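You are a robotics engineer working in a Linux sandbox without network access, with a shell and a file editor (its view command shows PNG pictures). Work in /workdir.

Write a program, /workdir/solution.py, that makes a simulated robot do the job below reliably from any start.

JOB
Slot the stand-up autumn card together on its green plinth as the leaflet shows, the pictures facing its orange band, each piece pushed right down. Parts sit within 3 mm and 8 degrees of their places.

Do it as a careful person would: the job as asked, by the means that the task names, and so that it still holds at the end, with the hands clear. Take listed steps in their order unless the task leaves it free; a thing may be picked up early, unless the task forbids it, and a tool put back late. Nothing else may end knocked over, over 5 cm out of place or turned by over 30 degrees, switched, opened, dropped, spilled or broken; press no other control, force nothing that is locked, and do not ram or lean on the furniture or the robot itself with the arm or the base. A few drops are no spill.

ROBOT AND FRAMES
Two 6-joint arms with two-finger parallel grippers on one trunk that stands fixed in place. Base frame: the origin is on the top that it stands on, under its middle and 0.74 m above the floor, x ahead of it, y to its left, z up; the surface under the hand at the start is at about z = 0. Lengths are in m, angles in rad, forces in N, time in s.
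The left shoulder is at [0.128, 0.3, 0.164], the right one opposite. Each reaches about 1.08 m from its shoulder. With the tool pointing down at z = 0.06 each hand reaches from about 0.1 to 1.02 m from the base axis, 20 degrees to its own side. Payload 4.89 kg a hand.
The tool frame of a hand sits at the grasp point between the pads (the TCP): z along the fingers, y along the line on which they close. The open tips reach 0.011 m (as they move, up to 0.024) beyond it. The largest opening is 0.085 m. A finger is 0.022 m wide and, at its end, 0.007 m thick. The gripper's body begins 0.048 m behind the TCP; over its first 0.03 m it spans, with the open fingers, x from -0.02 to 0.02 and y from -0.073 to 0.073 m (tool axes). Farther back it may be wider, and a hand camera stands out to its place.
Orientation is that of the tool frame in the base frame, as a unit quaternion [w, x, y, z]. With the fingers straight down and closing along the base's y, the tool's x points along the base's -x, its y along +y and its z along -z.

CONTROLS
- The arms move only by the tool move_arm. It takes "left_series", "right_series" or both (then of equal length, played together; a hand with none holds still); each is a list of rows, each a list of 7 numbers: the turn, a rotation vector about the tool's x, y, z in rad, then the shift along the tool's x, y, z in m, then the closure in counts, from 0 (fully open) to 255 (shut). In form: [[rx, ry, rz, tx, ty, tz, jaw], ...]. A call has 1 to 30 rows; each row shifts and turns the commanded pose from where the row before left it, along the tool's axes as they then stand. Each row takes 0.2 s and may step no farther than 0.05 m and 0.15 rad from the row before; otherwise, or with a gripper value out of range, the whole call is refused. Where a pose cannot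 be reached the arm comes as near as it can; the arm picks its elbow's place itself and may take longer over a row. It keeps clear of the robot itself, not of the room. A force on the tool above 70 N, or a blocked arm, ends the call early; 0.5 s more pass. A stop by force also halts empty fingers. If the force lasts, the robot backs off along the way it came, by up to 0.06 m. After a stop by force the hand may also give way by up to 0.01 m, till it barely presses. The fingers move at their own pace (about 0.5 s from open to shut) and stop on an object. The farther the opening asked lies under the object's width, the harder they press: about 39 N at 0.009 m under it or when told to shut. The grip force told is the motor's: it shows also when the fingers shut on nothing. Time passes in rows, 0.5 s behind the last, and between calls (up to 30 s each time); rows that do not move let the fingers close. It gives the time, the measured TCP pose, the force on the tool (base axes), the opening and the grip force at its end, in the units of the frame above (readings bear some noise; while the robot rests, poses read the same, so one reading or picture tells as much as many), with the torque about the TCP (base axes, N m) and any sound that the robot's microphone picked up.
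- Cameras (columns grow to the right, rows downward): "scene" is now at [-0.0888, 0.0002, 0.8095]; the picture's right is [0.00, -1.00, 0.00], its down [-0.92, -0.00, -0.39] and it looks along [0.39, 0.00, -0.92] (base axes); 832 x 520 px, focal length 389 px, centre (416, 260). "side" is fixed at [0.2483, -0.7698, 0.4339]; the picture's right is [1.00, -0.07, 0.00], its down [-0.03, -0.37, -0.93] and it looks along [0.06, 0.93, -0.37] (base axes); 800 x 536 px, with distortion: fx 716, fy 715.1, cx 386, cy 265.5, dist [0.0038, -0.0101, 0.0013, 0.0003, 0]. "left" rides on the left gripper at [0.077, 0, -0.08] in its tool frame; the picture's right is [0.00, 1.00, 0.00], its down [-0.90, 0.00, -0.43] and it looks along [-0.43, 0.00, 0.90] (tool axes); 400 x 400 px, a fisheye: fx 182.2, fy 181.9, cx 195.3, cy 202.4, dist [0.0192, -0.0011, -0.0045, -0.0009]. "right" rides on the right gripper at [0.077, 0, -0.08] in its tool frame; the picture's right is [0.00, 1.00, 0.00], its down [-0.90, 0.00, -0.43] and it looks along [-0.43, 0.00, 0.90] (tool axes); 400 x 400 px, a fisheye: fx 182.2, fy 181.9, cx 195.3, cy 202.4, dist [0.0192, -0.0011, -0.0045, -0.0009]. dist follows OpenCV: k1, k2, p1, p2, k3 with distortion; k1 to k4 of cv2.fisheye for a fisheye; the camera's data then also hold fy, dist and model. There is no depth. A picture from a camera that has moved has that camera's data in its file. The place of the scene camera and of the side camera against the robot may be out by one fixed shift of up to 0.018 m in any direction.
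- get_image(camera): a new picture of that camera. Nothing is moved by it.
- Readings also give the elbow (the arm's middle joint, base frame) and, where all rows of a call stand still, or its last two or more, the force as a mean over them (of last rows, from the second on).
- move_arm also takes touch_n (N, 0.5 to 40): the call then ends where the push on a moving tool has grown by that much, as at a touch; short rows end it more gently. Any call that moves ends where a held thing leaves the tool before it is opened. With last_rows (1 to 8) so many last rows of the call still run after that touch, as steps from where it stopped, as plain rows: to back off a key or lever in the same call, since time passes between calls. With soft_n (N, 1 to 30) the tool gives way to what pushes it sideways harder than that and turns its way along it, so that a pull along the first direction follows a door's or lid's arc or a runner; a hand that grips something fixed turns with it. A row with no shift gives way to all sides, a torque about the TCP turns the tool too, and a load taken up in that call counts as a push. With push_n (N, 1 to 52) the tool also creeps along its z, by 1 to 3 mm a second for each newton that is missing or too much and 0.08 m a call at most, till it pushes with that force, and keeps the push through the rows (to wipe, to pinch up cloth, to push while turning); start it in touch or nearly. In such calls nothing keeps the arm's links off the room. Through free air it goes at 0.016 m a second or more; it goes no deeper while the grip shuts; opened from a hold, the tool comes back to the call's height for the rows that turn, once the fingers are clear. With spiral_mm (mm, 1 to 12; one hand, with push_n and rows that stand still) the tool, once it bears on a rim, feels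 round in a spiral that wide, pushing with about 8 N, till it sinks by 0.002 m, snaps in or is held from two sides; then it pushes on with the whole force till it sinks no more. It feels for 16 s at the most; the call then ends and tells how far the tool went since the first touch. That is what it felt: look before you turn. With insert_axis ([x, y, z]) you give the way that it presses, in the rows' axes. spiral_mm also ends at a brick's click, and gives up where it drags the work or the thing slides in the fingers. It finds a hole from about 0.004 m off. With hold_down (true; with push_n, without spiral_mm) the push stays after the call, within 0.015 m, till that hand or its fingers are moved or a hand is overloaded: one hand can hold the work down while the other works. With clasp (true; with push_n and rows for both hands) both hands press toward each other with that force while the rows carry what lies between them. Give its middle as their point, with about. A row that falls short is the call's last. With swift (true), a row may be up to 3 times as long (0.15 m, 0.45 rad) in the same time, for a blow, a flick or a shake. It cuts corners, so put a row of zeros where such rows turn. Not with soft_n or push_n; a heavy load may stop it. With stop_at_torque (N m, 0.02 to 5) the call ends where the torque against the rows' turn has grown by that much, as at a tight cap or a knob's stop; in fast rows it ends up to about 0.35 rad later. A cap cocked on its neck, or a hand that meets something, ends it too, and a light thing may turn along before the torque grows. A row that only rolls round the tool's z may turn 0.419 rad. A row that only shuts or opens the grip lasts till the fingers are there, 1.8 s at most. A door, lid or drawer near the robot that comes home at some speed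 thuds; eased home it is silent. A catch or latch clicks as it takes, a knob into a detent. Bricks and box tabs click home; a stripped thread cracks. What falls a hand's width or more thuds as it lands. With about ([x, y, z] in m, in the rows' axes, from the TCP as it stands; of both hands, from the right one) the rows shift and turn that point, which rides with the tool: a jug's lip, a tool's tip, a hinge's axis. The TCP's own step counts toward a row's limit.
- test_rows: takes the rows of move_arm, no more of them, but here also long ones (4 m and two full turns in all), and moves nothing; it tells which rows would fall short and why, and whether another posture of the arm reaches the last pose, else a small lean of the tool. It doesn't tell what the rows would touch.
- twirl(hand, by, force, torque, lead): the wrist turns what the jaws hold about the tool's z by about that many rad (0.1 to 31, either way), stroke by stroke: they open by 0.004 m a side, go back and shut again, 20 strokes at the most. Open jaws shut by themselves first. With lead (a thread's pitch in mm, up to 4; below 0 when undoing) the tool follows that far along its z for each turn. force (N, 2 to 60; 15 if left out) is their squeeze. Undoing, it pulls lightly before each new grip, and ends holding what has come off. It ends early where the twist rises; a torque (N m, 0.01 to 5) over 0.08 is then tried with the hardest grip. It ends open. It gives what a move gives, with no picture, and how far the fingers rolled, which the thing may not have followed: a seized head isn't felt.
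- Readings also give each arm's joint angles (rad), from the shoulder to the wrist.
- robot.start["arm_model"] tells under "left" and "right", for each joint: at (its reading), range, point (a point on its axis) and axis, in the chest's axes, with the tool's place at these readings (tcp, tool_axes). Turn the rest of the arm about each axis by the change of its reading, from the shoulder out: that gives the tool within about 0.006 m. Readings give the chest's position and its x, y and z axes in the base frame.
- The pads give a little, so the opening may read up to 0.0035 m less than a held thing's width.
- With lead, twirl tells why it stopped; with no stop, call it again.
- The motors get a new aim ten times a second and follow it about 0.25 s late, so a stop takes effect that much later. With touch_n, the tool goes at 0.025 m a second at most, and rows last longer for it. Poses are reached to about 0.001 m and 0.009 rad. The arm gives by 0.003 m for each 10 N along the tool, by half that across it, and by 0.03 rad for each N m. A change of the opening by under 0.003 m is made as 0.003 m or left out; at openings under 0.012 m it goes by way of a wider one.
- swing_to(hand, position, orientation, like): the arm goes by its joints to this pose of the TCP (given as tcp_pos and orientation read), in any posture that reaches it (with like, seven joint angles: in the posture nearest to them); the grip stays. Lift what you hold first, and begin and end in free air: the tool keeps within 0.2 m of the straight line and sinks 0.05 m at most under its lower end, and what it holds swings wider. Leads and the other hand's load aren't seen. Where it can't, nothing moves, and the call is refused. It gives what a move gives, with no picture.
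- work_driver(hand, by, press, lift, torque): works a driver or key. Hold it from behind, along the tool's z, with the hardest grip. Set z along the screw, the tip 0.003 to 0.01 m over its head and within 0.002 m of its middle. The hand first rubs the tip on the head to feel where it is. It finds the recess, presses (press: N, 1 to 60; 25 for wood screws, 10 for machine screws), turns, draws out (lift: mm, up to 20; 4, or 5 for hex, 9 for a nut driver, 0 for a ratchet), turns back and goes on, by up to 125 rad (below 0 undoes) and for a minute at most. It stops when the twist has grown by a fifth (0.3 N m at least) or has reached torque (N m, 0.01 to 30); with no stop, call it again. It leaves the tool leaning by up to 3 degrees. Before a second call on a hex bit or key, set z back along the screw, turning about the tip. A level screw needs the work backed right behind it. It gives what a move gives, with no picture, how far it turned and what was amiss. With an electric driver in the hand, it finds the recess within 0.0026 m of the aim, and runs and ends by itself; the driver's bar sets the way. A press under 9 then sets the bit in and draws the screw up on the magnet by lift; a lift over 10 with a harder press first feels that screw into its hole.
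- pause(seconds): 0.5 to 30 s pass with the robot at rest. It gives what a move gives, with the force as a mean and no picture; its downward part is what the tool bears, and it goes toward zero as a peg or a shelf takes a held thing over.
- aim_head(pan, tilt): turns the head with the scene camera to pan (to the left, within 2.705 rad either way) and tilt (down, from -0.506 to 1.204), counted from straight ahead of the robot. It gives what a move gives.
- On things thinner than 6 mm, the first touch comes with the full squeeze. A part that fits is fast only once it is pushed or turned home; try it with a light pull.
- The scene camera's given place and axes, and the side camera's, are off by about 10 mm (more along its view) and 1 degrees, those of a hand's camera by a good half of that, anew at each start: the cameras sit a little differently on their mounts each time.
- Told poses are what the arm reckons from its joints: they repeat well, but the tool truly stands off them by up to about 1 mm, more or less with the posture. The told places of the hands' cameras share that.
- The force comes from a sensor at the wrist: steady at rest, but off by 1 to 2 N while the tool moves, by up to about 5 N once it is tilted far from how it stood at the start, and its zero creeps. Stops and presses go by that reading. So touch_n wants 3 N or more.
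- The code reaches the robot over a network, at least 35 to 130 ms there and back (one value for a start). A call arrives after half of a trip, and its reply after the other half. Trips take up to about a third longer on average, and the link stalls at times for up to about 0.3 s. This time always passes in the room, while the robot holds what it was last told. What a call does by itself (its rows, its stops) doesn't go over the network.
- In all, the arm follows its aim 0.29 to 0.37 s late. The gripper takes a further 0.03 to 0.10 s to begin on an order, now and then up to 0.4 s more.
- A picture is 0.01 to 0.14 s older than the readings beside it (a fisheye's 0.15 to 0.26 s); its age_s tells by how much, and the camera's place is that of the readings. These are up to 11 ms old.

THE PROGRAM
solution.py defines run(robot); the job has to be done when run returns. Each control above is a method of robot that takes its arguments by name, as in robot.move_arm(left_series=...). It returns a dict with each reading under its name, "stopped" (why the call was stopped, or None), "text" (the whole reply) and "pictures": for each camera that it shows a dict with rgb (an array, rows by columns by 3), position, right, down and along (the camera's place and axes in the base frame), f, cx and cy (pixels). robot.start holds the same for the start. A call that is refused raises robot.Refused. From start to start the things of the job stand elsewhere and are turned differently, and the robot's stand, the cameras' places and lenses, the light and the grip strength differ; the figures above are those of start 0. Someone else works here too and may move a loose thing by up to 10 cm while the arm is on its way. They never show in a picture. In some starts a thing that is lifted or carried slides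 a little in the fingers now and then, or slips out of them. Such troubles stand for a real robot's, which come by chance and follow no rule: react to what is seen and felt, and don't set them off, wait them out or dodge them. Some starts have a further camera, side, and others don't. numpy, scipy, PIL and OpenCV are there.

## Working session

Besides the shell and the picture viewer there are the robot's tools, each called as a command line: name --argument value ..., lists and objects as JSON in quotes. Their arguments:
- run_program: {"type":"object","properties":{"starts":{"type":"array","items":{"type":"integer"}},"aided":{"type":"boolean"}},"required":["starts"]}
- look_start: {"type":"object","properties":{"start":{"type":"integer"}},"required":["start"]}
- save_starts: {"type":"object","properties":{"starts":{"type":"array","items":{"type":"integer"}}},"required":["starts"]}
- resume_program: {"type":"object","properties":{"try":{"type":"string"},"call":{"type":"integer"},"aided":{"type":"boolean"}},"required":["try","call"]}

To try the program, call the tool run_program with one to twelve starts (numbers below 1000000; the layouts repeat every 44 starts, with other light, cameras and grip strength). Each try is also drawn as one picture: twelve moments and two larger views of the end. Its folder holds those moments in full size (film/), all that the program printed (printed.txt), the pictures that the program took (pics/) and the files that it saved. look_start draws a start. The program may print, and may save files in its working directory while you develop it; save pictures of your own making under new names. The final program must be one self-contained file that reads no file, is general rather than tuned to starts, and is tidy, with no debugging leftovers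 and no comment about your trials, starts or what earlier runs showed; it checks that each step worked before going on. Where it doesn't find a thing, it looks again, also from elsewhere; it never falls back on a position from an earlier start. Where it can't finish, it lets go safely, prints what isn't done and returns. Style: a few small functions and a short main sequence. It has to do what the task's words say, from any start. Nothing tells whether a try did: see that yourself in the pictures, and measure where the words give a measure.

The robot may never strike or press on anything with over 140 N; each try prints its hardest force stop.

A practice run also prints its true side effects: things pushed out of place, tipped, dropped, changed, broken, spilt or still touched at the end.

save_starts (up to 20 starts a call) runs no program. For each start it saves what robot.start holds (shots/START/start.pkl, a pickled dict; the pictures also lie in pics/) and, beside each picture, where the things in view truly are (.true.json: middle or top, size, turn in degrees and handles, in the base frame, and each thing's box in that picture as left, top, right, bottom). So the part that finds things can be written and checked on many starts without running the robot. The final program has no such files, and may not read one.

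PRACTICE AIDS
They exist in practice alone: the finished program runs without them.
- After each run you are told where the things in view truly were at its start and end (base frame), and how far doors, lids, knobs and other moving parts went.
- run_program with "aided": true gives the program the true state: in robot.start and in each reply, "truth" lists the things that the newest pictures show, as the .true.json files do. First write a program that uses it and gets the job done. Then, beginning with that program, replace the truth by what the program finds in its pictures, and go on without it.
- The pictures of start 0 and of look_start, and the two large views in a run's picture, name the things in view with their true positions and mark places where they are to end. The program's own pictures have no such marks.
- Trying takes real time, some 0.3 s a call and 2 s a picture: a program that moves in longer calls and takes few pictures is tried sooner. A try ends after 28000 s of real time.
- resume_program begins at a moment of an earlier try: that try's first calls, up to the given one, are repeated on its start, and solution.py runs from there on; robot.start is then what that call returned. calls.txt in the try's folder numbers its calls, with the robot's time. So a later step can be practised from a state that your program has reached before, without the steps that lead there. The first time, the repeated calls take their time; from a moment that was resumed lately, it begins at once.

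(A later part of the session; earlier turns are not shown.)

View /workdir/work/scene0.png

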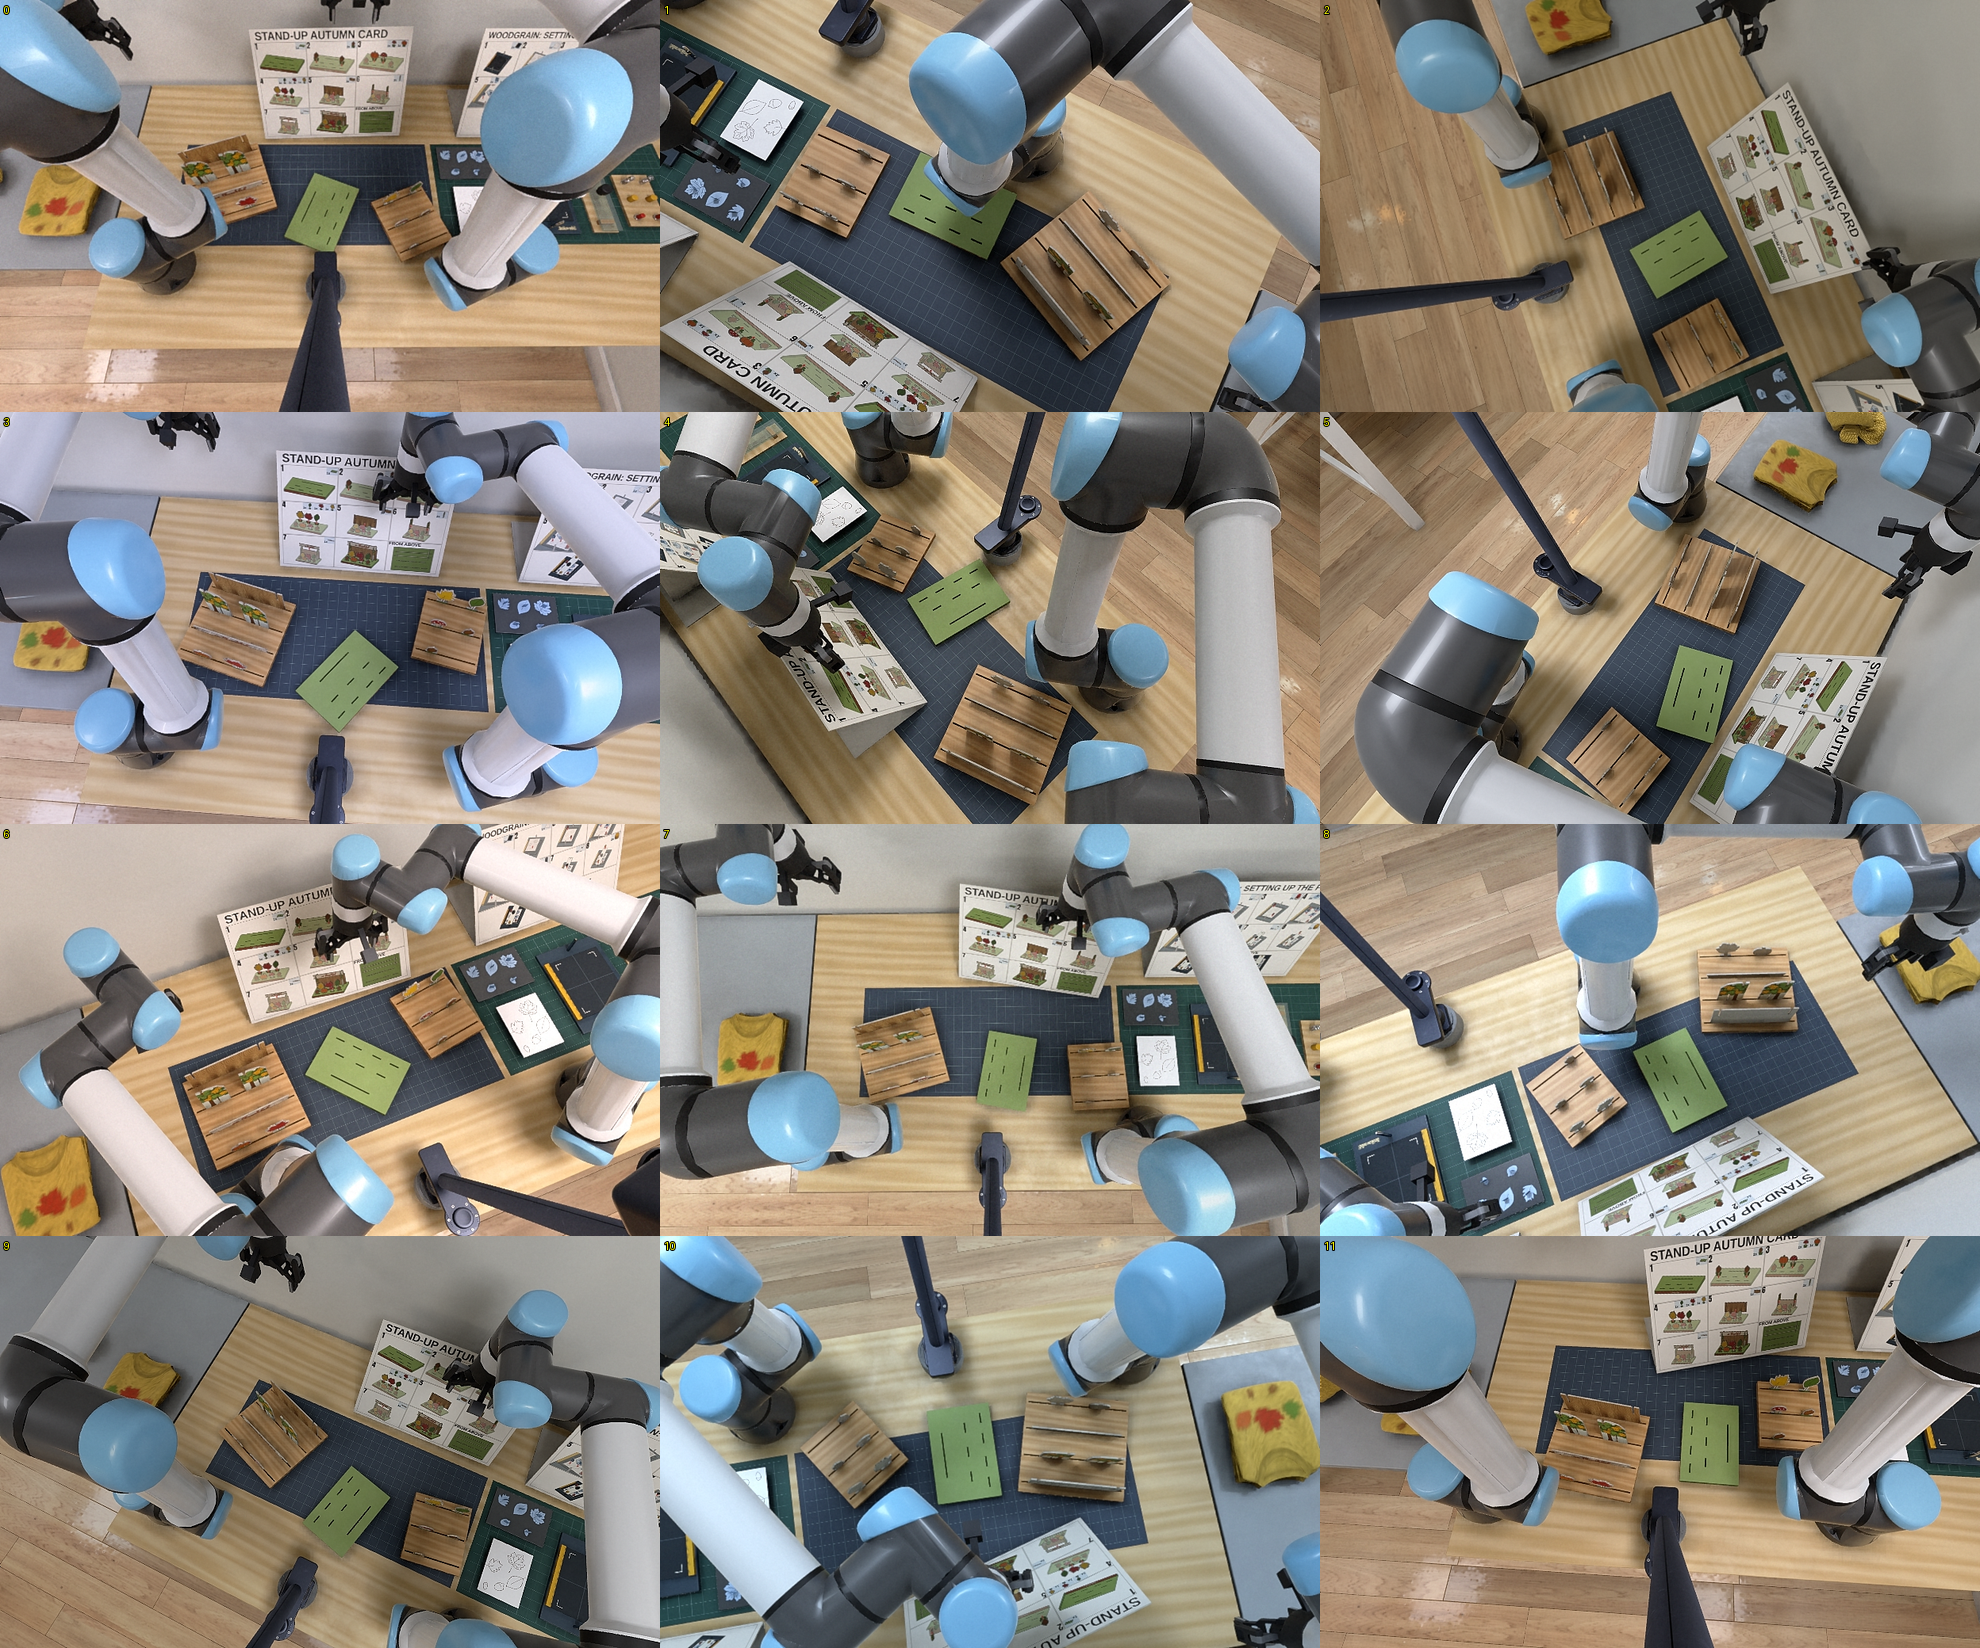

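View /workdir/work/side0.png

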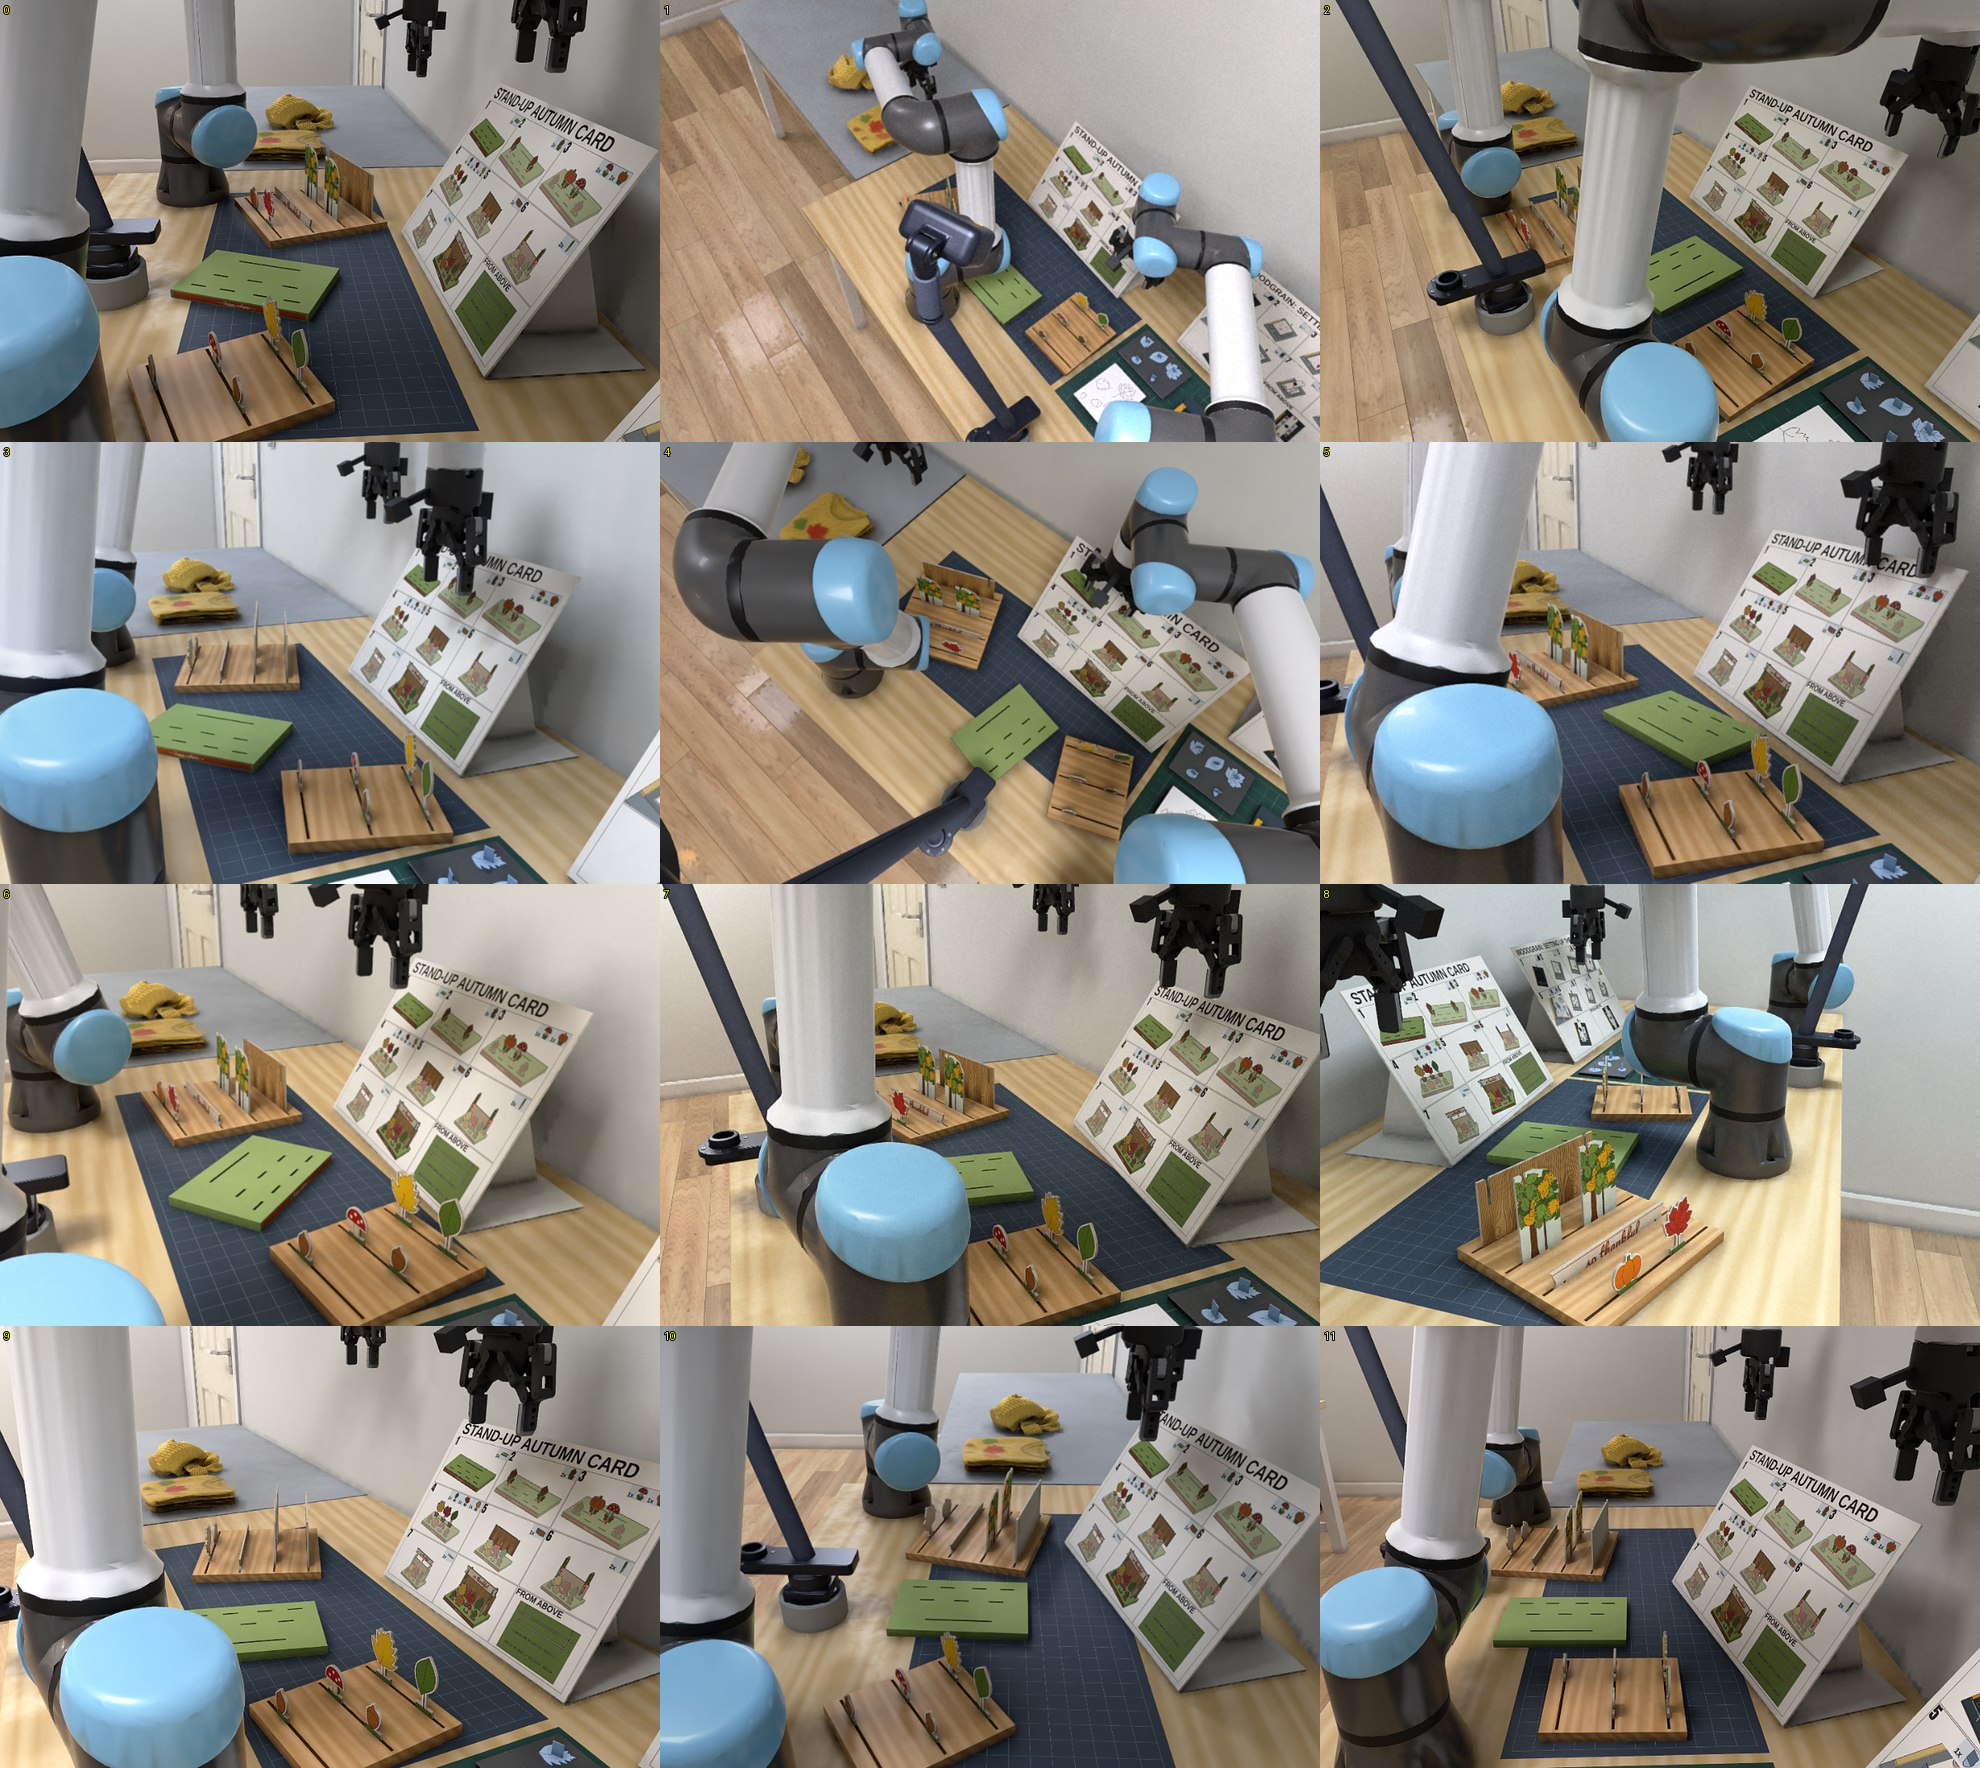

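```bash
cd /workdir && cat > work/common.py <<'EOF'
import json,glob,pickle,numpy as np
def things(s):
    th={}
    for f in glob.glob(f'/workdir/shots/{s}/pics/*.true.json'):
        for t in json.load(open(f))['things']:
            th[(t['name'],tuple(t['centre']))]=t
    return [th[k] for k in sorted(th)]
def start(s): return pickle.load(open(f'/workdir/shots/{s}/start.pkl','rb'))
EOF
python3 -c "
import sys; sys.path.insert(0,'work')
from common import *
from collections import defaultdict
rel=defaultdict(list)
for s in range(46):
    T=things(s); g=lambda n:[t for t in T if t['name']==n]
    out=f'{s:2d}'
    for n in ['green slotted plinth','large slotted holder','greeting banner','small slotted holder','toadstool cut-out','leaflet']:
        t=g(n); out+= f\" | {t[0]['centre'][0]:.3f} {t[0]['centre'][1]:6.3f} {t[0]['yaw']:4.0f}\" if t else ' |        -         '
    print(out)
    for h,ns in [('large slotted holder',['greeting banner','tree panel','woodgrain backdrop','pumpkin cut-out','red maple leaf cut-out']),('small slotted holder',['acorn cut-out','toadstool cut-out','yellow birch leaf cut-out','green beech leaf cut-out'])]:
        if not g(h): continue
        H=g(h)[0]; a=np.radians(H['yaw']); R=np.array([[np.cos(a),-np.sin(a)],[np.sin(a),np.cos(a)]])
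        for n in ns:
            ps=sorted([tuple(R.T@(np.array(t['centre'][:2])-H['centre'][:2]))+(t['yaw']-H['yaw'],t['tilt']) for t in g(n)])
            if n in('tree panel','acorn cut-out') and len(ps)<2: continue
            for i,p in enumerate(ps): rel[(h[:5],n,i)].append(p)
for k,v in rel.items(): v=np.array(v); print(k,len(v),np.round(v.mean(0),4),np.round(v.std(0),4))
"
```

```text
 0 | 0.208  0.008  -22 | 0.293  0.283  -71 | 0.265  0.273  -71 |        -          | 0.168 -0.204  -67 | 0.560 -0.019  -88
 1 | 0.235  0.352   93 |        -          | 0.207  0.647 -113 | 0.300  0.119  -87 | 0.298  0.155  -87 |        -         
 2 | 0.332 -0.052 -172 |        -          | 0.153  0.207  -90 |        -          | 0.292 -0.243  -84 | 0.609 -0.024  -91
 3 | 0.220 -0.027  -39 |        -          | 0.297  0.263 -105 | 0.359 -0.275 -103 | 0.367 -0.240 -103 | 0.613 -0.043  -91
 4 | 0.182  0.036  -10 | 0.316  0.338  -67 | 0.288  0.326  -67 |        -          | 0.201 -0.149  -67 | 0.478 -0.043  -94
 5 | 0.395 -0.043  107 |        -          | 0.236  0.228  -79 | 0.328 -0.275  -97 | 0.332 -0.240  -97 | 0.609 -0.050  -90
 6 | 0.312  0.058   41 | 0.330  0.332  -86 | 0.300  0.330  -86 | 0.375 -0.178  -81 | 0.369 -0.143  -81 | 0.603  0.039  -94
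 7 | 0.237 -0.044  169 |        -          | 0.259  0.253  -74 |        -          | 0.218 -0.266  -87 | 0.580 -0.127 -100
 8 | 0.340  0.484    3 |        -          | 0.166  0.740 -111 |        -          | 0.272  0.284  -73 |        -         
 9 | 0.235 -0.032  164 |        -          | 0.318  0.264 -111 | 0.281 -0.278  -82 | 0.277 -0.242  -82 | 0.613 -0.137  -89
10 | 0.228  0.015  179 | 0.254  0.259 -105 | 0.225  0.267 -105 |        -          | 0.170 -0.195  -56 | 0.559  0.066  -75
11 | 0.216 -0.106  179 |        -          | 0.151  0.182  -98 |        -          | 0.302 -0.271  -91 | 0.557 -0.142  -75
12 | 0.277 -0.038   13 |        -          | 0.191  0.236  -92 |        -          | 0.265 -0.218 -102 | 0.583 -0.094  -97
13 | 0.208 -0.007 -167 | 0.362  0.253  -84 | 0.332  0.250  -84 | 0.310 -0.227  -91 | 0.310 -0.191  -91 | 0.611 -0.022  -90
14 | 0.297  0.028   22 | 0.299  0.302  -72 | 0.271  0.293  -72 |        -          | 0.205 -0.173 -109 | 0.558 -0.019  -89
15 | 0.288 -0.081  -31 |        -          | 0.277  0.168  -88 | 0.341 -0.328  -83 | 0.337 -0.292  -83 |        -         
16 | 0.232  0.058    1 |        -          | 0.238  0.310  -69 | 0.265 -0.158 -109 | 0.276 -0.124 -109 | 0.598  0.046  -95
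17 | 0.292 -0.010   25 | 0.284  0.261  -98 | 0.254  0.265  -98 | 0.259 -0.233  -90 | 0.259 -0.197  -90 | 0.546  0.000  -88
18 | 0.334  0.469  159 |        -          | 0.229  0.730  -61 |        -          | 0.238  0.256  -89 |        -         
19 | 0.191 -0.068  160 | 0.364  0.209 -100 | 0.334  0.214 -100 |        -          | 0.263 -0.248  -98 | 0.615 -0.049  -91
20 | 0.364 -0.033  154 |        -          | 0.332  0.223  -91 | 0.295 -0.273  -93 | 0.297 -0.238  -93 | 0.613 -0.026  -89
21 | 0.335 -0.048 -117 | 0.279  0.222  -95 | 0.249  0.225  -95 |        -          | 0.240 -0.250  -84 | 0.577 -0.141  -93
22 | 0.262 -0.092  156 | 0.349  0.196  -94 | 0.319  0.198  -94 | 0.369 -0.303  -91 | 0.369 -0.267  -91 | 0.591 -0.094  -92
23 | 0.342 -0.075 -107 |        -          | 0.184  0.203  -89 | 0.255 -0.312  -89 | 0.255 -0.276  -89 | 0.588 -0.074  -92
24 | 0.255 -0.044   42 | 0.276  0.254  -74 | 0.248  0.245  -74 | 0.343 -0.286  -97 | 0.347 -0.250  -97 | 0.595 -0.056  -87
25 | 0.210 -0.007 -176 | 0.289  0.248  -70 | 0.260  0.237  -70 |        -          | 0.275 -0.200  -92 | 0.544 -0.132  -92
26 | 0.187 -0.051  -62 |        -          | 0.204  0.217  -92 | 0.258 -0.282  -86 | 0.256 -0.246  -86 | 0.511 -0.101 -100
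27 | 0.150 -0.087   91 |        -          | 0.254  0.220 -126 |        -          | 0.250 -0.275  -92 | 0.596 -0.102  -88
28 | 0.327 -0.044  135 | 0.331  0.257  -60 | 0.305  0.242  -60 | 0.368 -0.276  -84 | 0.364 -0.240  -84 | 0.610 -0.020  -89
29 | 0.337 -0.058 -169 |        -          | 0.163  0.233  -92 | 0.292 -0.282  -88 | 0.291 -0.247  -88 | 0.584 -0.037  -90
30 | 0.283  0.076  149 |        -          | 0.280  0.345  -68 | 0.212 -0.184  -75 | 0.203 -0.149  -75 | 0.604 -0.019  -90
31 | 0.338 -0.050 -128 | 0.289  0.220  -94 | 0.259  0.223  -94 |        -          | 0.249 -0.248  -83 | 0.597 -0.010  -91
32 | 0.298 -0.087 -174 |        -          | 0.171  0.157 -100 |        -          | 0.236 -0.265  -94 | 0.559  0.070  -94
33 | 0.345 -0.049  -25 |        -          | 0.179  0.230  -96 |        -          | 0.194 -0.241  -92 | 0.589 -0.057  -89
34 | 0.237 -0.048  135 | 0.263  0.235  -82 | 0.234  0.230  -82 |        -          | 0.240 -0.244  -83 | 0.521 -0.048  -88
35 | 0.259 -0.050  -30 |        -          | 0.322  0.242  -89 |        -          | 0.237 -0.259  -89 | 0.565 -0.131  -91
36 | 0.331 -0.059   16 | 0.334  0.204  -98 | 0.305  0.208  -98 |        -          | 0.282 -0.295  -95 | 0.595 -0.034  -84
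37 | 0.291  0.009  -28 | 0.320  0.305 -118 | 0.294  0.319 -118 |        -          | 0.333 -0.186  -96 | 0.561 -0.087  -93
38 | 0.261  0.080  156 | 0.341  0.323  -87 | 0.311  0.321  -87 |        -          | 0.233 -0.147 -116 | 0.550 -0.037  -92
39 | 0.317 -0.046  165 | 0.262  0.230  -80 | 0.232  0.225  -80 | 0.355 -0.277 -100 | 0.361 -0.241 -100 | 0.591 -0.026  -90
40 | 0.335 -0.021   -5 |        -          | 0.255  0.249 -110 | 0.377 -0.238  -92 | 0.378 -0.202  -92 | 0.607 -0.112  -93
41 | 0.265 -0.036  -50 | 0.308  0.259  -90 | 0.278  0.259  -90 | 0.297 -0.283  -90 | 0.297 -0.247  -90 | 0.556  0.041  -96
42 | 0.237 -0.044  -67 |        -          | 0.294  0.253 -106 | 0.308 -0.280  -83 | 0.304 -0.244  -83 | 0.595 -0.030  -95
43 | 0.196 -0.067    1 | 0.334  0.230  -67 | 0.306  0.218  -67 |        -          | 0.282 -0.256  -92 | 0.603 -0.043  -92
44 | 0.208  0.008  -22 |        -          | 0.265  0.273  -71 |        -          | 0.168 -0.204  -67 | 0.560 -0.019  -88
45 | 0.234  0.352   93 |        -          | 0.207  0.647 -113 |        -          | 0.298  0.155  -87 |        -         
('large', 'greeting banner', 0) 21 [ 0.0001 -0.03    0.      0.    ] [0.0004 0.0004 0.     0.    ]
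('large', 'tree panel', 0) 21 [-0.0555  0.032   0.      2.    ] [0.0004 0.0005 0.     0.    ]
('large', 'tree panel', 1) 21 [0.0445 0.032  0.     2.    ] [0.0004 0.0004 0.     0.    ]
('large', 'woodgrain backdrop', 0) 21 [0.0002 0.09   0.     0.    ] [0.0005 0.0004 0.     0.    ]
('large', 'pumpkin cut-out', 0) 21 [-0.045  -0.0898  0.      0.    ] [0.0005 0.0005 0.     0.    ]
('large', 'red maple leaf cut-out', 0) 21 [ 0.0449 -0.09    0.      0.    ] [0.0006 0.0005 0.     0.    ]
('small', 'acorn cut-out', 0) 21 [-0.036  -0.0701  0.      0.    ] [0.0005 0.0004 0.     0.    ]
('small', 'acorn cut-out', 1) 21 [ 0.04 -0.    0.    0.  ] [0.0003 0.0005 0.     0.    ]
('small', 'toadstool cut-out', 0) 21 [-0.0359 -0.      0.      0.    ] [0.0004 0.0005 0.     0.    ]
('small', 'yellow birch leaf cut-out', 0) 21 [-0.0362  0.0699  0.      0.    ] [0.0005 0.0005 0.     0.    ]
('small', 'green beech leaf cut-out', 0) 21 [0.0398 0.07   0.     0.    ] [0.0005 0.0004 0.     0.    ]
```

```bash
cd /workdir && python3 -c "
from PIL import Image
im=Image.open('shots/0/pics/000_side.png').crop((480,90,800,470)).resize((960,1140),Image.LANCZOS); im.save('work/a.png')
im=Image.open('shots/8/pics/000_side.png').crop((140,280,520,536)).resize((1140,768),Image.LANCZOS); im.save('work/b.png')
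"
```

```text
(no output)
```

View /workdir/work/b.png

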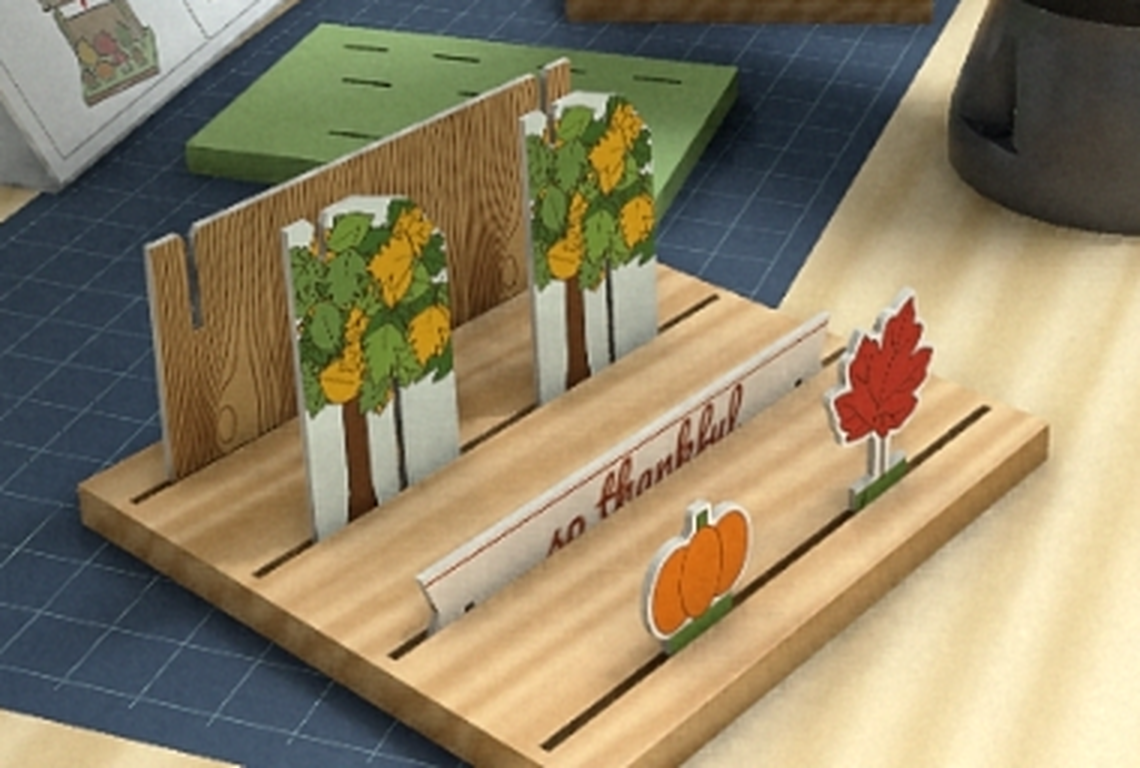

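look_start --start 6

```text
clock: 0.0
left_tcp_pos: [0.4518, 0.4381, 0.3007]
left_orientation: [-0.001, 0.001, 1.0, 0.0]
left_contact_force: [0.0, 0.0, 0.0]
left_wrist_torque: [0.0, 0.0, 0.0]
left_grip_width: 0.0851
left_gripper_force: 0.2
left_joint angles: [-0.394, -0.291, 0.0, 1.934, 1.641, 1.571, -0.398]
left_elbow: [-0.05, 0.367, 0.571]
right_tcp_pos: [0.4742, 0.0158, 0.2893]
right_orientation: [0.0, 0.0, 1.0, 0.0]
right_contact_force: [0.0, 0.0, 0.0]
right_wrist_torque: [0.0, 0.0, 0.0]
right_grip_width: 0.0851
right_gripper_force: 0.0
right_joint angles: [0.585, 0.23, 0.0, 1.459, 1.689, 1.569, 0.586]
right_elbow: [0.137, -0.361, 0.5779]
chest position: [0.0001, -0.0002, 0.1639]
chest axes: [[1.0, 0.0, 0.0], [0.0, 1.0, 0.0], [0.0, 0.0, 1.0]]
pictures: runs/004_start6/pics/000_scene.png, runs/004_start6/pics/000_right.png, runs/004_start6/pics/000_left.png, runs/004_start6/pics/000_side.png
```

View /workdir/runs/004_start6/pics/000_side.png

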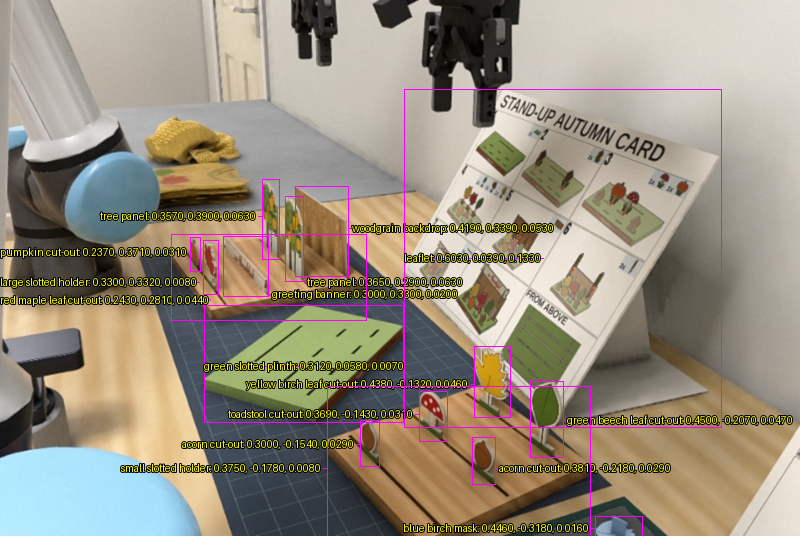

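```bash
cd /workdir && ls -R runs | head -30; python3 -c "
import sys; sys.path.insert(0,'work')
from common import *
for s in range(44):
    d=start(s); p=d['pictures']['side']
    print(s, np.round(p['position'],2), p['f'], end=' || ')
    if s%4==3: print()
"
```

```text
runs:
004_start6

runs/004_start6:
pics

runs/004_start6/pics:
000_left.json
000_left.png
000_right.json
000_right.png
000_scene.json
000_scene.png
000_side.json
000_side.png
0 [ 0.25 -0.77  0.43] 716.0 || 1 [-0.35 -0.36  1.48] 740.0 || 2 [-0.13 -0.71  0.65] 612.1 || 3 [ 0.1  -0.85  0.44] 740.0 || 
4 [-0.02 -0.07  1.  ] 511.4 || 5 [ 0.04 -0.82  0.41] 740.0 || 6 [ 0.08 -0.66  0.44] 740.0 || 7 [-0.03 -0.83  0.45] 740.0 || 
8 [-0.05  1.33  0.44] 740.0 || 9 [ 0.04 -0.8   0.45] 740.0 || 10 [ 0.28 -0.76  0.55] 713.4 || 11 [ 0.32 -0.92  0.5 ] 670.8 || 
12 [-0.25 -0.98  0.82] 740.0 || 13 [ 0.56 -0.72  0.41] 740.0 || 14 [ 0.23 -0.81  0.33] 740.0 || 15 [ 0.27 -0.94  0.37] 740.0 || 
16 [ 0.52 -0.65  0.41] 740.0 || 17 [-0.   -0.7   0.52] 699.2 || 18 [ 0.03 -0.12  0.89] 679.0 || 19 [ 0.1  -0.8   0.47] 716.3 || 
20 [ 0.03 -0.77  0.48] 740.0 || 21 [ 0.53 -0.75  0.52] 673.2 || 22 [0.08 0.78 0.31] 740.0 || 23 [0.41 1.15 0.45] 740.0 || 
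24 [0.46 0.79 0.33] 740.0 || 25 [ 0.46 -0.75  0.41] 708.7 || 26 [0.24 0.85 0.42] 580.2 || 27 [0.33 0.85 0.42] 740.0 || 
28 [0.05 0.75 0.48] 692.5 || 29 [ 0.1  -0.86  0.36] 740.0 || 30 [ 0.3  -0.66  0.36] 685.1 || 31 [0.07 0.76 0.52] 671.3 || 
32 [ 0.38 -0.88  0.48] 733.7 || 33 [ 0.36 -0.9   0.45] 740.0 || 34 [ 0.1  -0.84  0.46] 740.0 || 35 [ 0.09 -0.81  0.48] 679.0 || 
36 [ 0.2  -0.86  0.39] 733.2 || 37 [0.37 0.9  0.46] 740.0 || 38 [ 0.23 -0.73  0.4 ] 740.0 || 39 [ 0.54 -0.8   0.31] 740.0 || 
40 [0.03 0.86 0.52] 685.2 || 41 [ 0.53 -0.81  0.45] 740.0 || 42 [0.24 0.93 0.46] 607.3 || 43 [ 0.52 -0.77  0.3 ] 740.0 || 
```

```bash
cd /workdir && cat > work/base.py <<'EOF'
import time, pickle, os
import numpy as np, cv2
from scipy.spatial.transform import Rotation as Rot

def pose(r, hand):
    w,x,y,z = r[hand+'_orientation']
    return np.array(r[hand+'_tcp_pos'],float), Rot.from_quat([x,y,z,w]).as_matrix()
def down(yaw=0.0, pitch=0.0):
    return Rot.from_euler('z',yaw).as_matrix() @ Rot.from_euler('y',-pitch).as_matrix() @ np.diag([-1.,1,-1])
def rows_to(p,R,p1,R1,jaw,step=0.045,turn=0.14):
    rv=Rot.from_matrix(R.T@R1).as_rotvec()
    n=max(1,int(np.ceil(max(np.linalg.norm(p1-p)/step,np.linalg.norm(rv)/turn))))
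    rows=[]
    for k in range(n):
        Rk=R@Rot.from_rotvec(rv*k/n).as_matrix()
        rows.append([*map(float,rv/n),*map(float,Rk.T@(p1-p)/n),jaw])
    return rows
class Bot:
    def __init__(s,robot): s.robot=robot; s.r=robot.start; s.jaw={'left':0,'right':0}; s.log=[]
    def go(s,hand,p1,R1=None,jaw=None,step=0.045,turn=0.14,**kw):
        p,R=pose(s.r,hand)
        if R1 is None: R1=R
        if jaw is not None: s.jaw[hand]=jaw
        rows=rows_to(p,R,np.array(p1,float),R1,s.jaw[hand],step,turn)
        for i in range(0,len(rows),30):
            s.r=s.robot.move_arm(**{hand+'_series':rows[i:i+30]},**kw)
            if s.r['stopped']: print('stopped',s.r['stopped']); break
        return s.r
    def shot(s,cam,tag=''):
        r=s.robot.get_image(camera=cam)
        s.log.append((tag,cam,r['pictures'][cam],{k:v for k,v in s.r.items() if k not in('pictures',)},r.get('truth')))
        return r['pictures'][cam]
    def save(s): pickle.dump(s.log,open('log.pkl','wb'))
EOF
cat > work/exp1.py <<'EOF'
def run(robot):
    b=Bot(robot)
    print(os.getcwd(), os.listdir('.'), [a for a in dir(robot) if not a.startswith('_')])
    t=time.time()
    r=b.go('right',[0.40,-0.066,0.36],down())
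    print(time.time()-t, r['text'], {k:type(v) for k,v in r.items()}, list(r['pictures']))
    yaw=np.radians(2); tilt=np.radians(63)
    Z=Rot.from_euler('z',yaw).as_matrix()
    n=Z@np.array([-np.sin(tilt),0,np.cos(tilt)]); up=Z@np.array([np.cos(tilt),0,np.sin(tilt)]); rt=Z@np.array([0,-1,0])
    c=np.array([0.535,-0.02,0.133])
    R=down(yaw,np.radians(37.5))
    def look(u,v,d):
        cam=c+u*rt+v*up+d*n
        r=b.go('right',cam-R@np.array([0.077,0,-0.08]),R)
        print(np.round(pose(r,'right')[0]-(cam-R@np.array([0.077,0,-0.08])),4), r['clock'], r['right_joint angles'], time.time()-t)
        b.shot('right')
    look(0,0.03,0.27)
    for v,us in ((0.075,(-0.135,-0.07,0,0.07,0.135)),(-0.005,(0.135,0.07,0,-0.07,-0.135)),(-0.06,(-0.135,-0.07,0,0.07,0.135))):
        for u in us: look(u,v,0.15)
    r=robot.get_image(camera='scene'); print(r['text'], list(r))
    b.save()
EOF
cat work/base.py work/exp1.py > solution.py
```

```text
(no output)
```

run_program --starts '[0]' --aided true

```text
start 0: the program ran to its end; ended at 23 s after 34 calls; force stops 0; side effects: none; picture: runs/005_start0/film.png
truly, at the start (base frame, m): green slotted plinth middle [0.208, 0.008, 0.007], turned -22.0 degrees; yellow birch leaf cut-out middle [0.233, -0.177, 0.046], turned -67.0 degrees; red maple leaf cut-out middle [0.223, 0.211, 0.044], turned -71.0 degrees; green beech leaf cut-out middle [0.262, -0.247, 0.047], turned -67.0 degrees; acorn cut-out middle [0.104, -0.231, 0.029], turned -67.0 degrees; acorn cut-out middle [0.198, -0.274, 0.029], turned -67.0 degrees; pumpkin cut-out middle [0.194, 0.296, 0.031], turned -71.0 degrees; toadstool cut-out middle [0.168, -0.204, 0.031], turned -67.0 degrees; woodgrain backdrop middle [0.378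, 0.313, 0.053], turned -71.0 degrees; tree panel middle [0.306, 0.346, 0.063], turned -71.0 degrees; tree panel middle [0.338, 0.252, 0.063], turned -71.0 degrees; greeting banner middle [0.265, 0.273, 0.02], turned -71.0 degrees; leaflet middle [0.56, -0.019, 0.133], turned -88.0 degrees; folded yellow t-shirt middle [0.257, 0.735, 0.031], turned -89.0 degrees; folded yellow t-shirt middle [0.26, 0.739, 0.01], turned -91.0 degrees; large slotted holder middle [0.293, 0.283, 0.008], turned -71.0 degrees
truly, at the end (base frame, m): green slotted plinth middle [0.208, 0.008, 0.007], turned -22.0 degrees; yellow birch leaf cut-out middle [0.233, -0.177, 0.046], turned -67.0 degrees; red maple leaf cut-out middle [0.223, 0.211, 0.044], turned -71.0 degrees; green beech leaf cut-out middle [0.262, -0.247, 0.047], turned -67.0 degrees; acorn cut-out middle [0.104, -0.231, 0.029], turned -67.0 degrees; acorn cut-out middle [0.198, -0.274, 0.029], turned -67.0 degrees; pumpkin cut-out middle [0.194, 0.296, 0.031], turned -71.0 degrees; toadstool cut-out middle [0.168, -0.204, 0.031], turned -67.0 degrees; woodgrain backdrop middle [0.378, 0.313, 0.053], turned -71.0 degrees; tree panel middle [0.306, 0.346, 0.063], turned -71.0 degrees; tree panel middle [0.338, 0.252, 0.063], turned -71.0 degrees; greeting banner middle [0.265, 0.273, 0.02], turned -71.0 degrees; leaflet middle [0.56, -0.019, 0.133], turned -88.0 degrees; blue birch mask middle [0.396, -0.368, 0.016], turned -65.0 degrees; blue large acorn mask middle [0.338, -0.388, 0.016], turned -105.0 degrees; blue beech mask middle [0.39, -0.416, 0.016], turned -80.0 degrees
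ilt: [0.003, 1.168] {'stopped': <class 'NoneType'>, 'text': <class 'str'>, 'clock': <class 'float'>, 'left_tcp_pos': <class 'list'>, 'left_orientation': <class 'list'>, 'left_contact_force': <class 'list'>, 'left_wrist_torque': <class 'list'>, 'left_grip_width': <class 'float'>, 'left_gripper_force': <class 'float'>, 'left_joint angles': <class 'list'>, 'left_elbow': <class 'list'>, 'right_tcp_pos': <class 'list'>, 'right_orientation': <class 'list'>, 'right_contact_force': <class 'list'>, 'right_wrist_torque': <class 'list'>, 'right_grip_width': <class 'float'>, 'right_gripper_force': <class 'float'>, 'right_joint angles': <class 'list'>, 'right_elbow': <class 'list'>, "right joints allow a turn about the tool's z of": <class 'list'>, 'chest position': <class 'list'>, 'chest axes': <class 'list'>, 'head pan, tilt': <class 'list'>, 'truth': <class 'list'>, 'pictures': <class 'dict'>} []
[0.0001 0.0003 0.0001] 3.4 [0.77, -0.026, 0.0, 2.073, 2.56, 1.991, 0.618] 2.178102493286133
[ 0.     -0.0005 -0.    ] 5.2 [0.792, 0.401, 0.0, 1.588, 2.492, 2.002, 0.653] 4.185978412628174
[ 0.0002  0.0003 -0.    ] 6.4 [0.707, 0.293, 0.0, 1.752, 2.588, 1.953, 0.562] 5.858871936798096
[-0.0002  0.0003  0.0003] 7.7 [0.607, 0.185, 0.0, 1.904, 2.667, 1.915, 0.469] 7.191579103469849
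[ 0.0002 -0.0004 -0.    ] 8.9 [0.471, 0.077, 0.0, 2.033, 2.719, 1.829, 0.36] 8.571891069412231
[ 0.0005 -0.0002  0.0002] 10.1 [0.332, -0.014, 0.0, 2.135, 2.752, 1.749, 0.23] 10.02215576171875
[-0.0003 -0.0003  0.0005] 11.3 [0.365, 0.042, 0.0, 2.306, 2.974, 1.775, 0.265] 11.516661167144775
[0.0002 0.0004 0.0001] 12.5 [0.511, 0.134, 0.0, 2.194, 2.923, 1.855, 0.394] 13.15037488937378
[-0.0004 -0.0001  0.0005] 13.7 [0.642, 0.232, 0.0, 2.059, 2.854, 1.923, 0.503] 14.475286722183228
[ 0.0001  0.0004 -0.0006] 15.1 [0.752, 0.339, 0.0, 1.901, 2.763, 1.979, 0.604] 15.884511232376099
[-0.0005 -0.0009  0.0005] 16.3 [0.836, 0.438, 0.0, 1.737, 2.662, 2.023, 0.686] 17.229799270629883
[ 0.0008  0.0008 -0.0001] 17.5 [0.869, 0.49, 0.0, 1.819, 2.789, 2.042, 0.716] 18.574889183044434
[-0.0001  0.0002 -0.0002] 18.7 [0.785, 0.393, 0.0, 1.981, 2.882, 1.998, 0.644] 20.150142431259155
[-0.0006 -0.0009  0.0007] 19.9 [0.672, 0.291, 0.0, 2.149, 2.993, 1.936, 0.529] 21.549617052078247
[-0.0003  0.0004 -0.    ] 21.1 [0.545, 0.206, 0.0, 2.288, 3.084, 1.878, 0.417] 22.8425509929657
[ 0.0003  0.0006 -0.0008] 22.3 [0.384, 0.126, 0.0, 2.409, 3.161, 1.78, 0.286] 24.154507637023926
taken ['stopped', 'text', 'taken', 'truth', 'pictures']
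```

```bash
cd /workdir && ls runs/005_start0 runs/005_start0/pics | head -60; head -c 2500 runs/005_start0/printed.txt; head -5 runs/005_start0/calls.txt
```

```text
runs/005_start0:
calls.txt
film
film.png
log.pkl
pics
printed.txt
solution.py

runs/005_start0/pics:
000_left.json
000_left.png
000_right.json
000_right.png
000_scene.json
000_scene.png
000_side.json
000_side.png
003_right.json
003_right.png
006_right.json
006_right.png
008_right.json
008_right.png
010_right.json
010_right.png
012_right.json
012_right.png
014_right.json
014_right.png
017_right.json
017_right.png
019_right.json
019_right.png
021_right.json
021_right.png
023_right.json
023_right.png
025_right.json
025_right.png
028_right.json
028_right.png
030_right.json
030_right.png
032_right.json
032_right.png
034_right.json
034_right.png
036_right.json
036_right.png
037_scene.json
037_scene.png
/workdir/runs/005_start0 ['.link', 'solution.py', 'printed.txt', 'pics'] ['Refused', 'start']
1.0834360122680664 clock: 1.6
left_tcp_pos: [0.5498, 0.5439, 0.2402]
left_orientation: [0.002, 0.0, 1.0, 0.0]
left_contact_force: [0.2, 0.2, 0.1]
left_wrist_torque: [-0.04, 0.04, 0.0]
left_grip_width: 0.0851
left_gripper_force: 0.0
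left_joint angles: [-0.517, 0.021, 0.0, 1.826, 1.85, 1.569, -0.517]
left_elbow: [0.0719, 0.418, 0.5889]
right_tcp_pos: [0.4, -0.0662, 0.36]
right_orientation: [0.001, 0.0, 1.0, 0.0]
right_contact_force: [0.1, 0.2, 0.0]
right_wrist_torque: [-0.02, 0.05, 0.01]
right_grip_width: 0.0851
right_gripper_force: 0.0
right_joint angles: [0.529, -0.047, 0.0, 1.583, 1.539, 1.571, 0.529]
right_elbow: [0.039, -0.4238, 0.5891]
right joints allow a turn about the tool's z of: [2.443, -3.491]
chest position: [-0.0, 0.0002, 0.164]
chest axes: [[1.0, -0.0001, 0.0], [0.0001, 1.0, 0.0], [0.0, 0.0, 1.0]]
head pan, tilt: [0.003, 1.168] {'stopped': <class 'NoneType'>, 'text': <class 'str'>, 'clock': <class 'float'>, 'left_tcp_pos': <class 'list'>, 'left_orientation': <class 'list'>, 'left_contact_force': <class 'list'>, 'left_wrist_torque': <class 'list'>, 'left_grip_width': <class 'float'>, 'left_gripper_force': <class 'float'>, 'left_joint angles': <class 'list'>, 'left_elbow': <class 'list'>, 'right_tcp_pos': <class 'list'>, 'right_orientation': <class 'list'>, 'right_contact_force': <class 'list'>, 'right_wrist_torque': <class 'list'>, 'right_grip_width': <class 'float'>, 'right_gripper_force': <class 'float'>, 'right_joint angles': <class 'list'>, 'right_elbow': <class 'list'>, "right joints allow a turn about the tool's z of": <class 'list'>, 'chest position': <class 'list'>, 'chest axes': <class 'list'>, 'head pan, tilt': <class 'list'>, 'truth': <class 'list'>, 'pictures': <class 'dict'>} []
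[0.0001 0.0003 0.0001] 3.4 [0.77, -0.026, 0.0, 2.073, 2.56, 1.991, 0.618] 2.178102493286133
[ 0.     -0.0005 -0.    ] 5.2 [0.792, 0.401, 0.0, 1.588, 2.492, 2.002, 0.653] 4.185978412628174
[ 0.0002  0.0003 -0.    ] 6.4 [0.707, 0.293, 0.0, 1.752, 2.588, 1.953, 0.562] 5.858871936798096
[-0.0002  0.0003  0.0003] 7.7 [0.607, 0.185, 0.0, 1.904, 2.667, 1.915, 0.469] 7.191579103469849
[ 0.0002 -0.0004 -0.    ] 8.9 [0.471, 0.077, 0.0, 2.033, 2.719, 1.829, 0.36] 8.571891069412231
[ 0.0005 -0.0002  0.0002] 10.1 [0.332, -0.014, 0.0, 2.135, 2.752, 1.749, 0.23] 10.02215576171875
[-0.0003 -0.0003  0.0005] 11.3 [0.365, 0.042, 0.0, 2.306, 2.974, 1.775, 0.265] 11.516661167144775
[0.1 1.6 s move_arm
2 3.4 s move_arm
3 3.5 s get_image
4 5.2 s move_arm
5 5.3 s get_image
```

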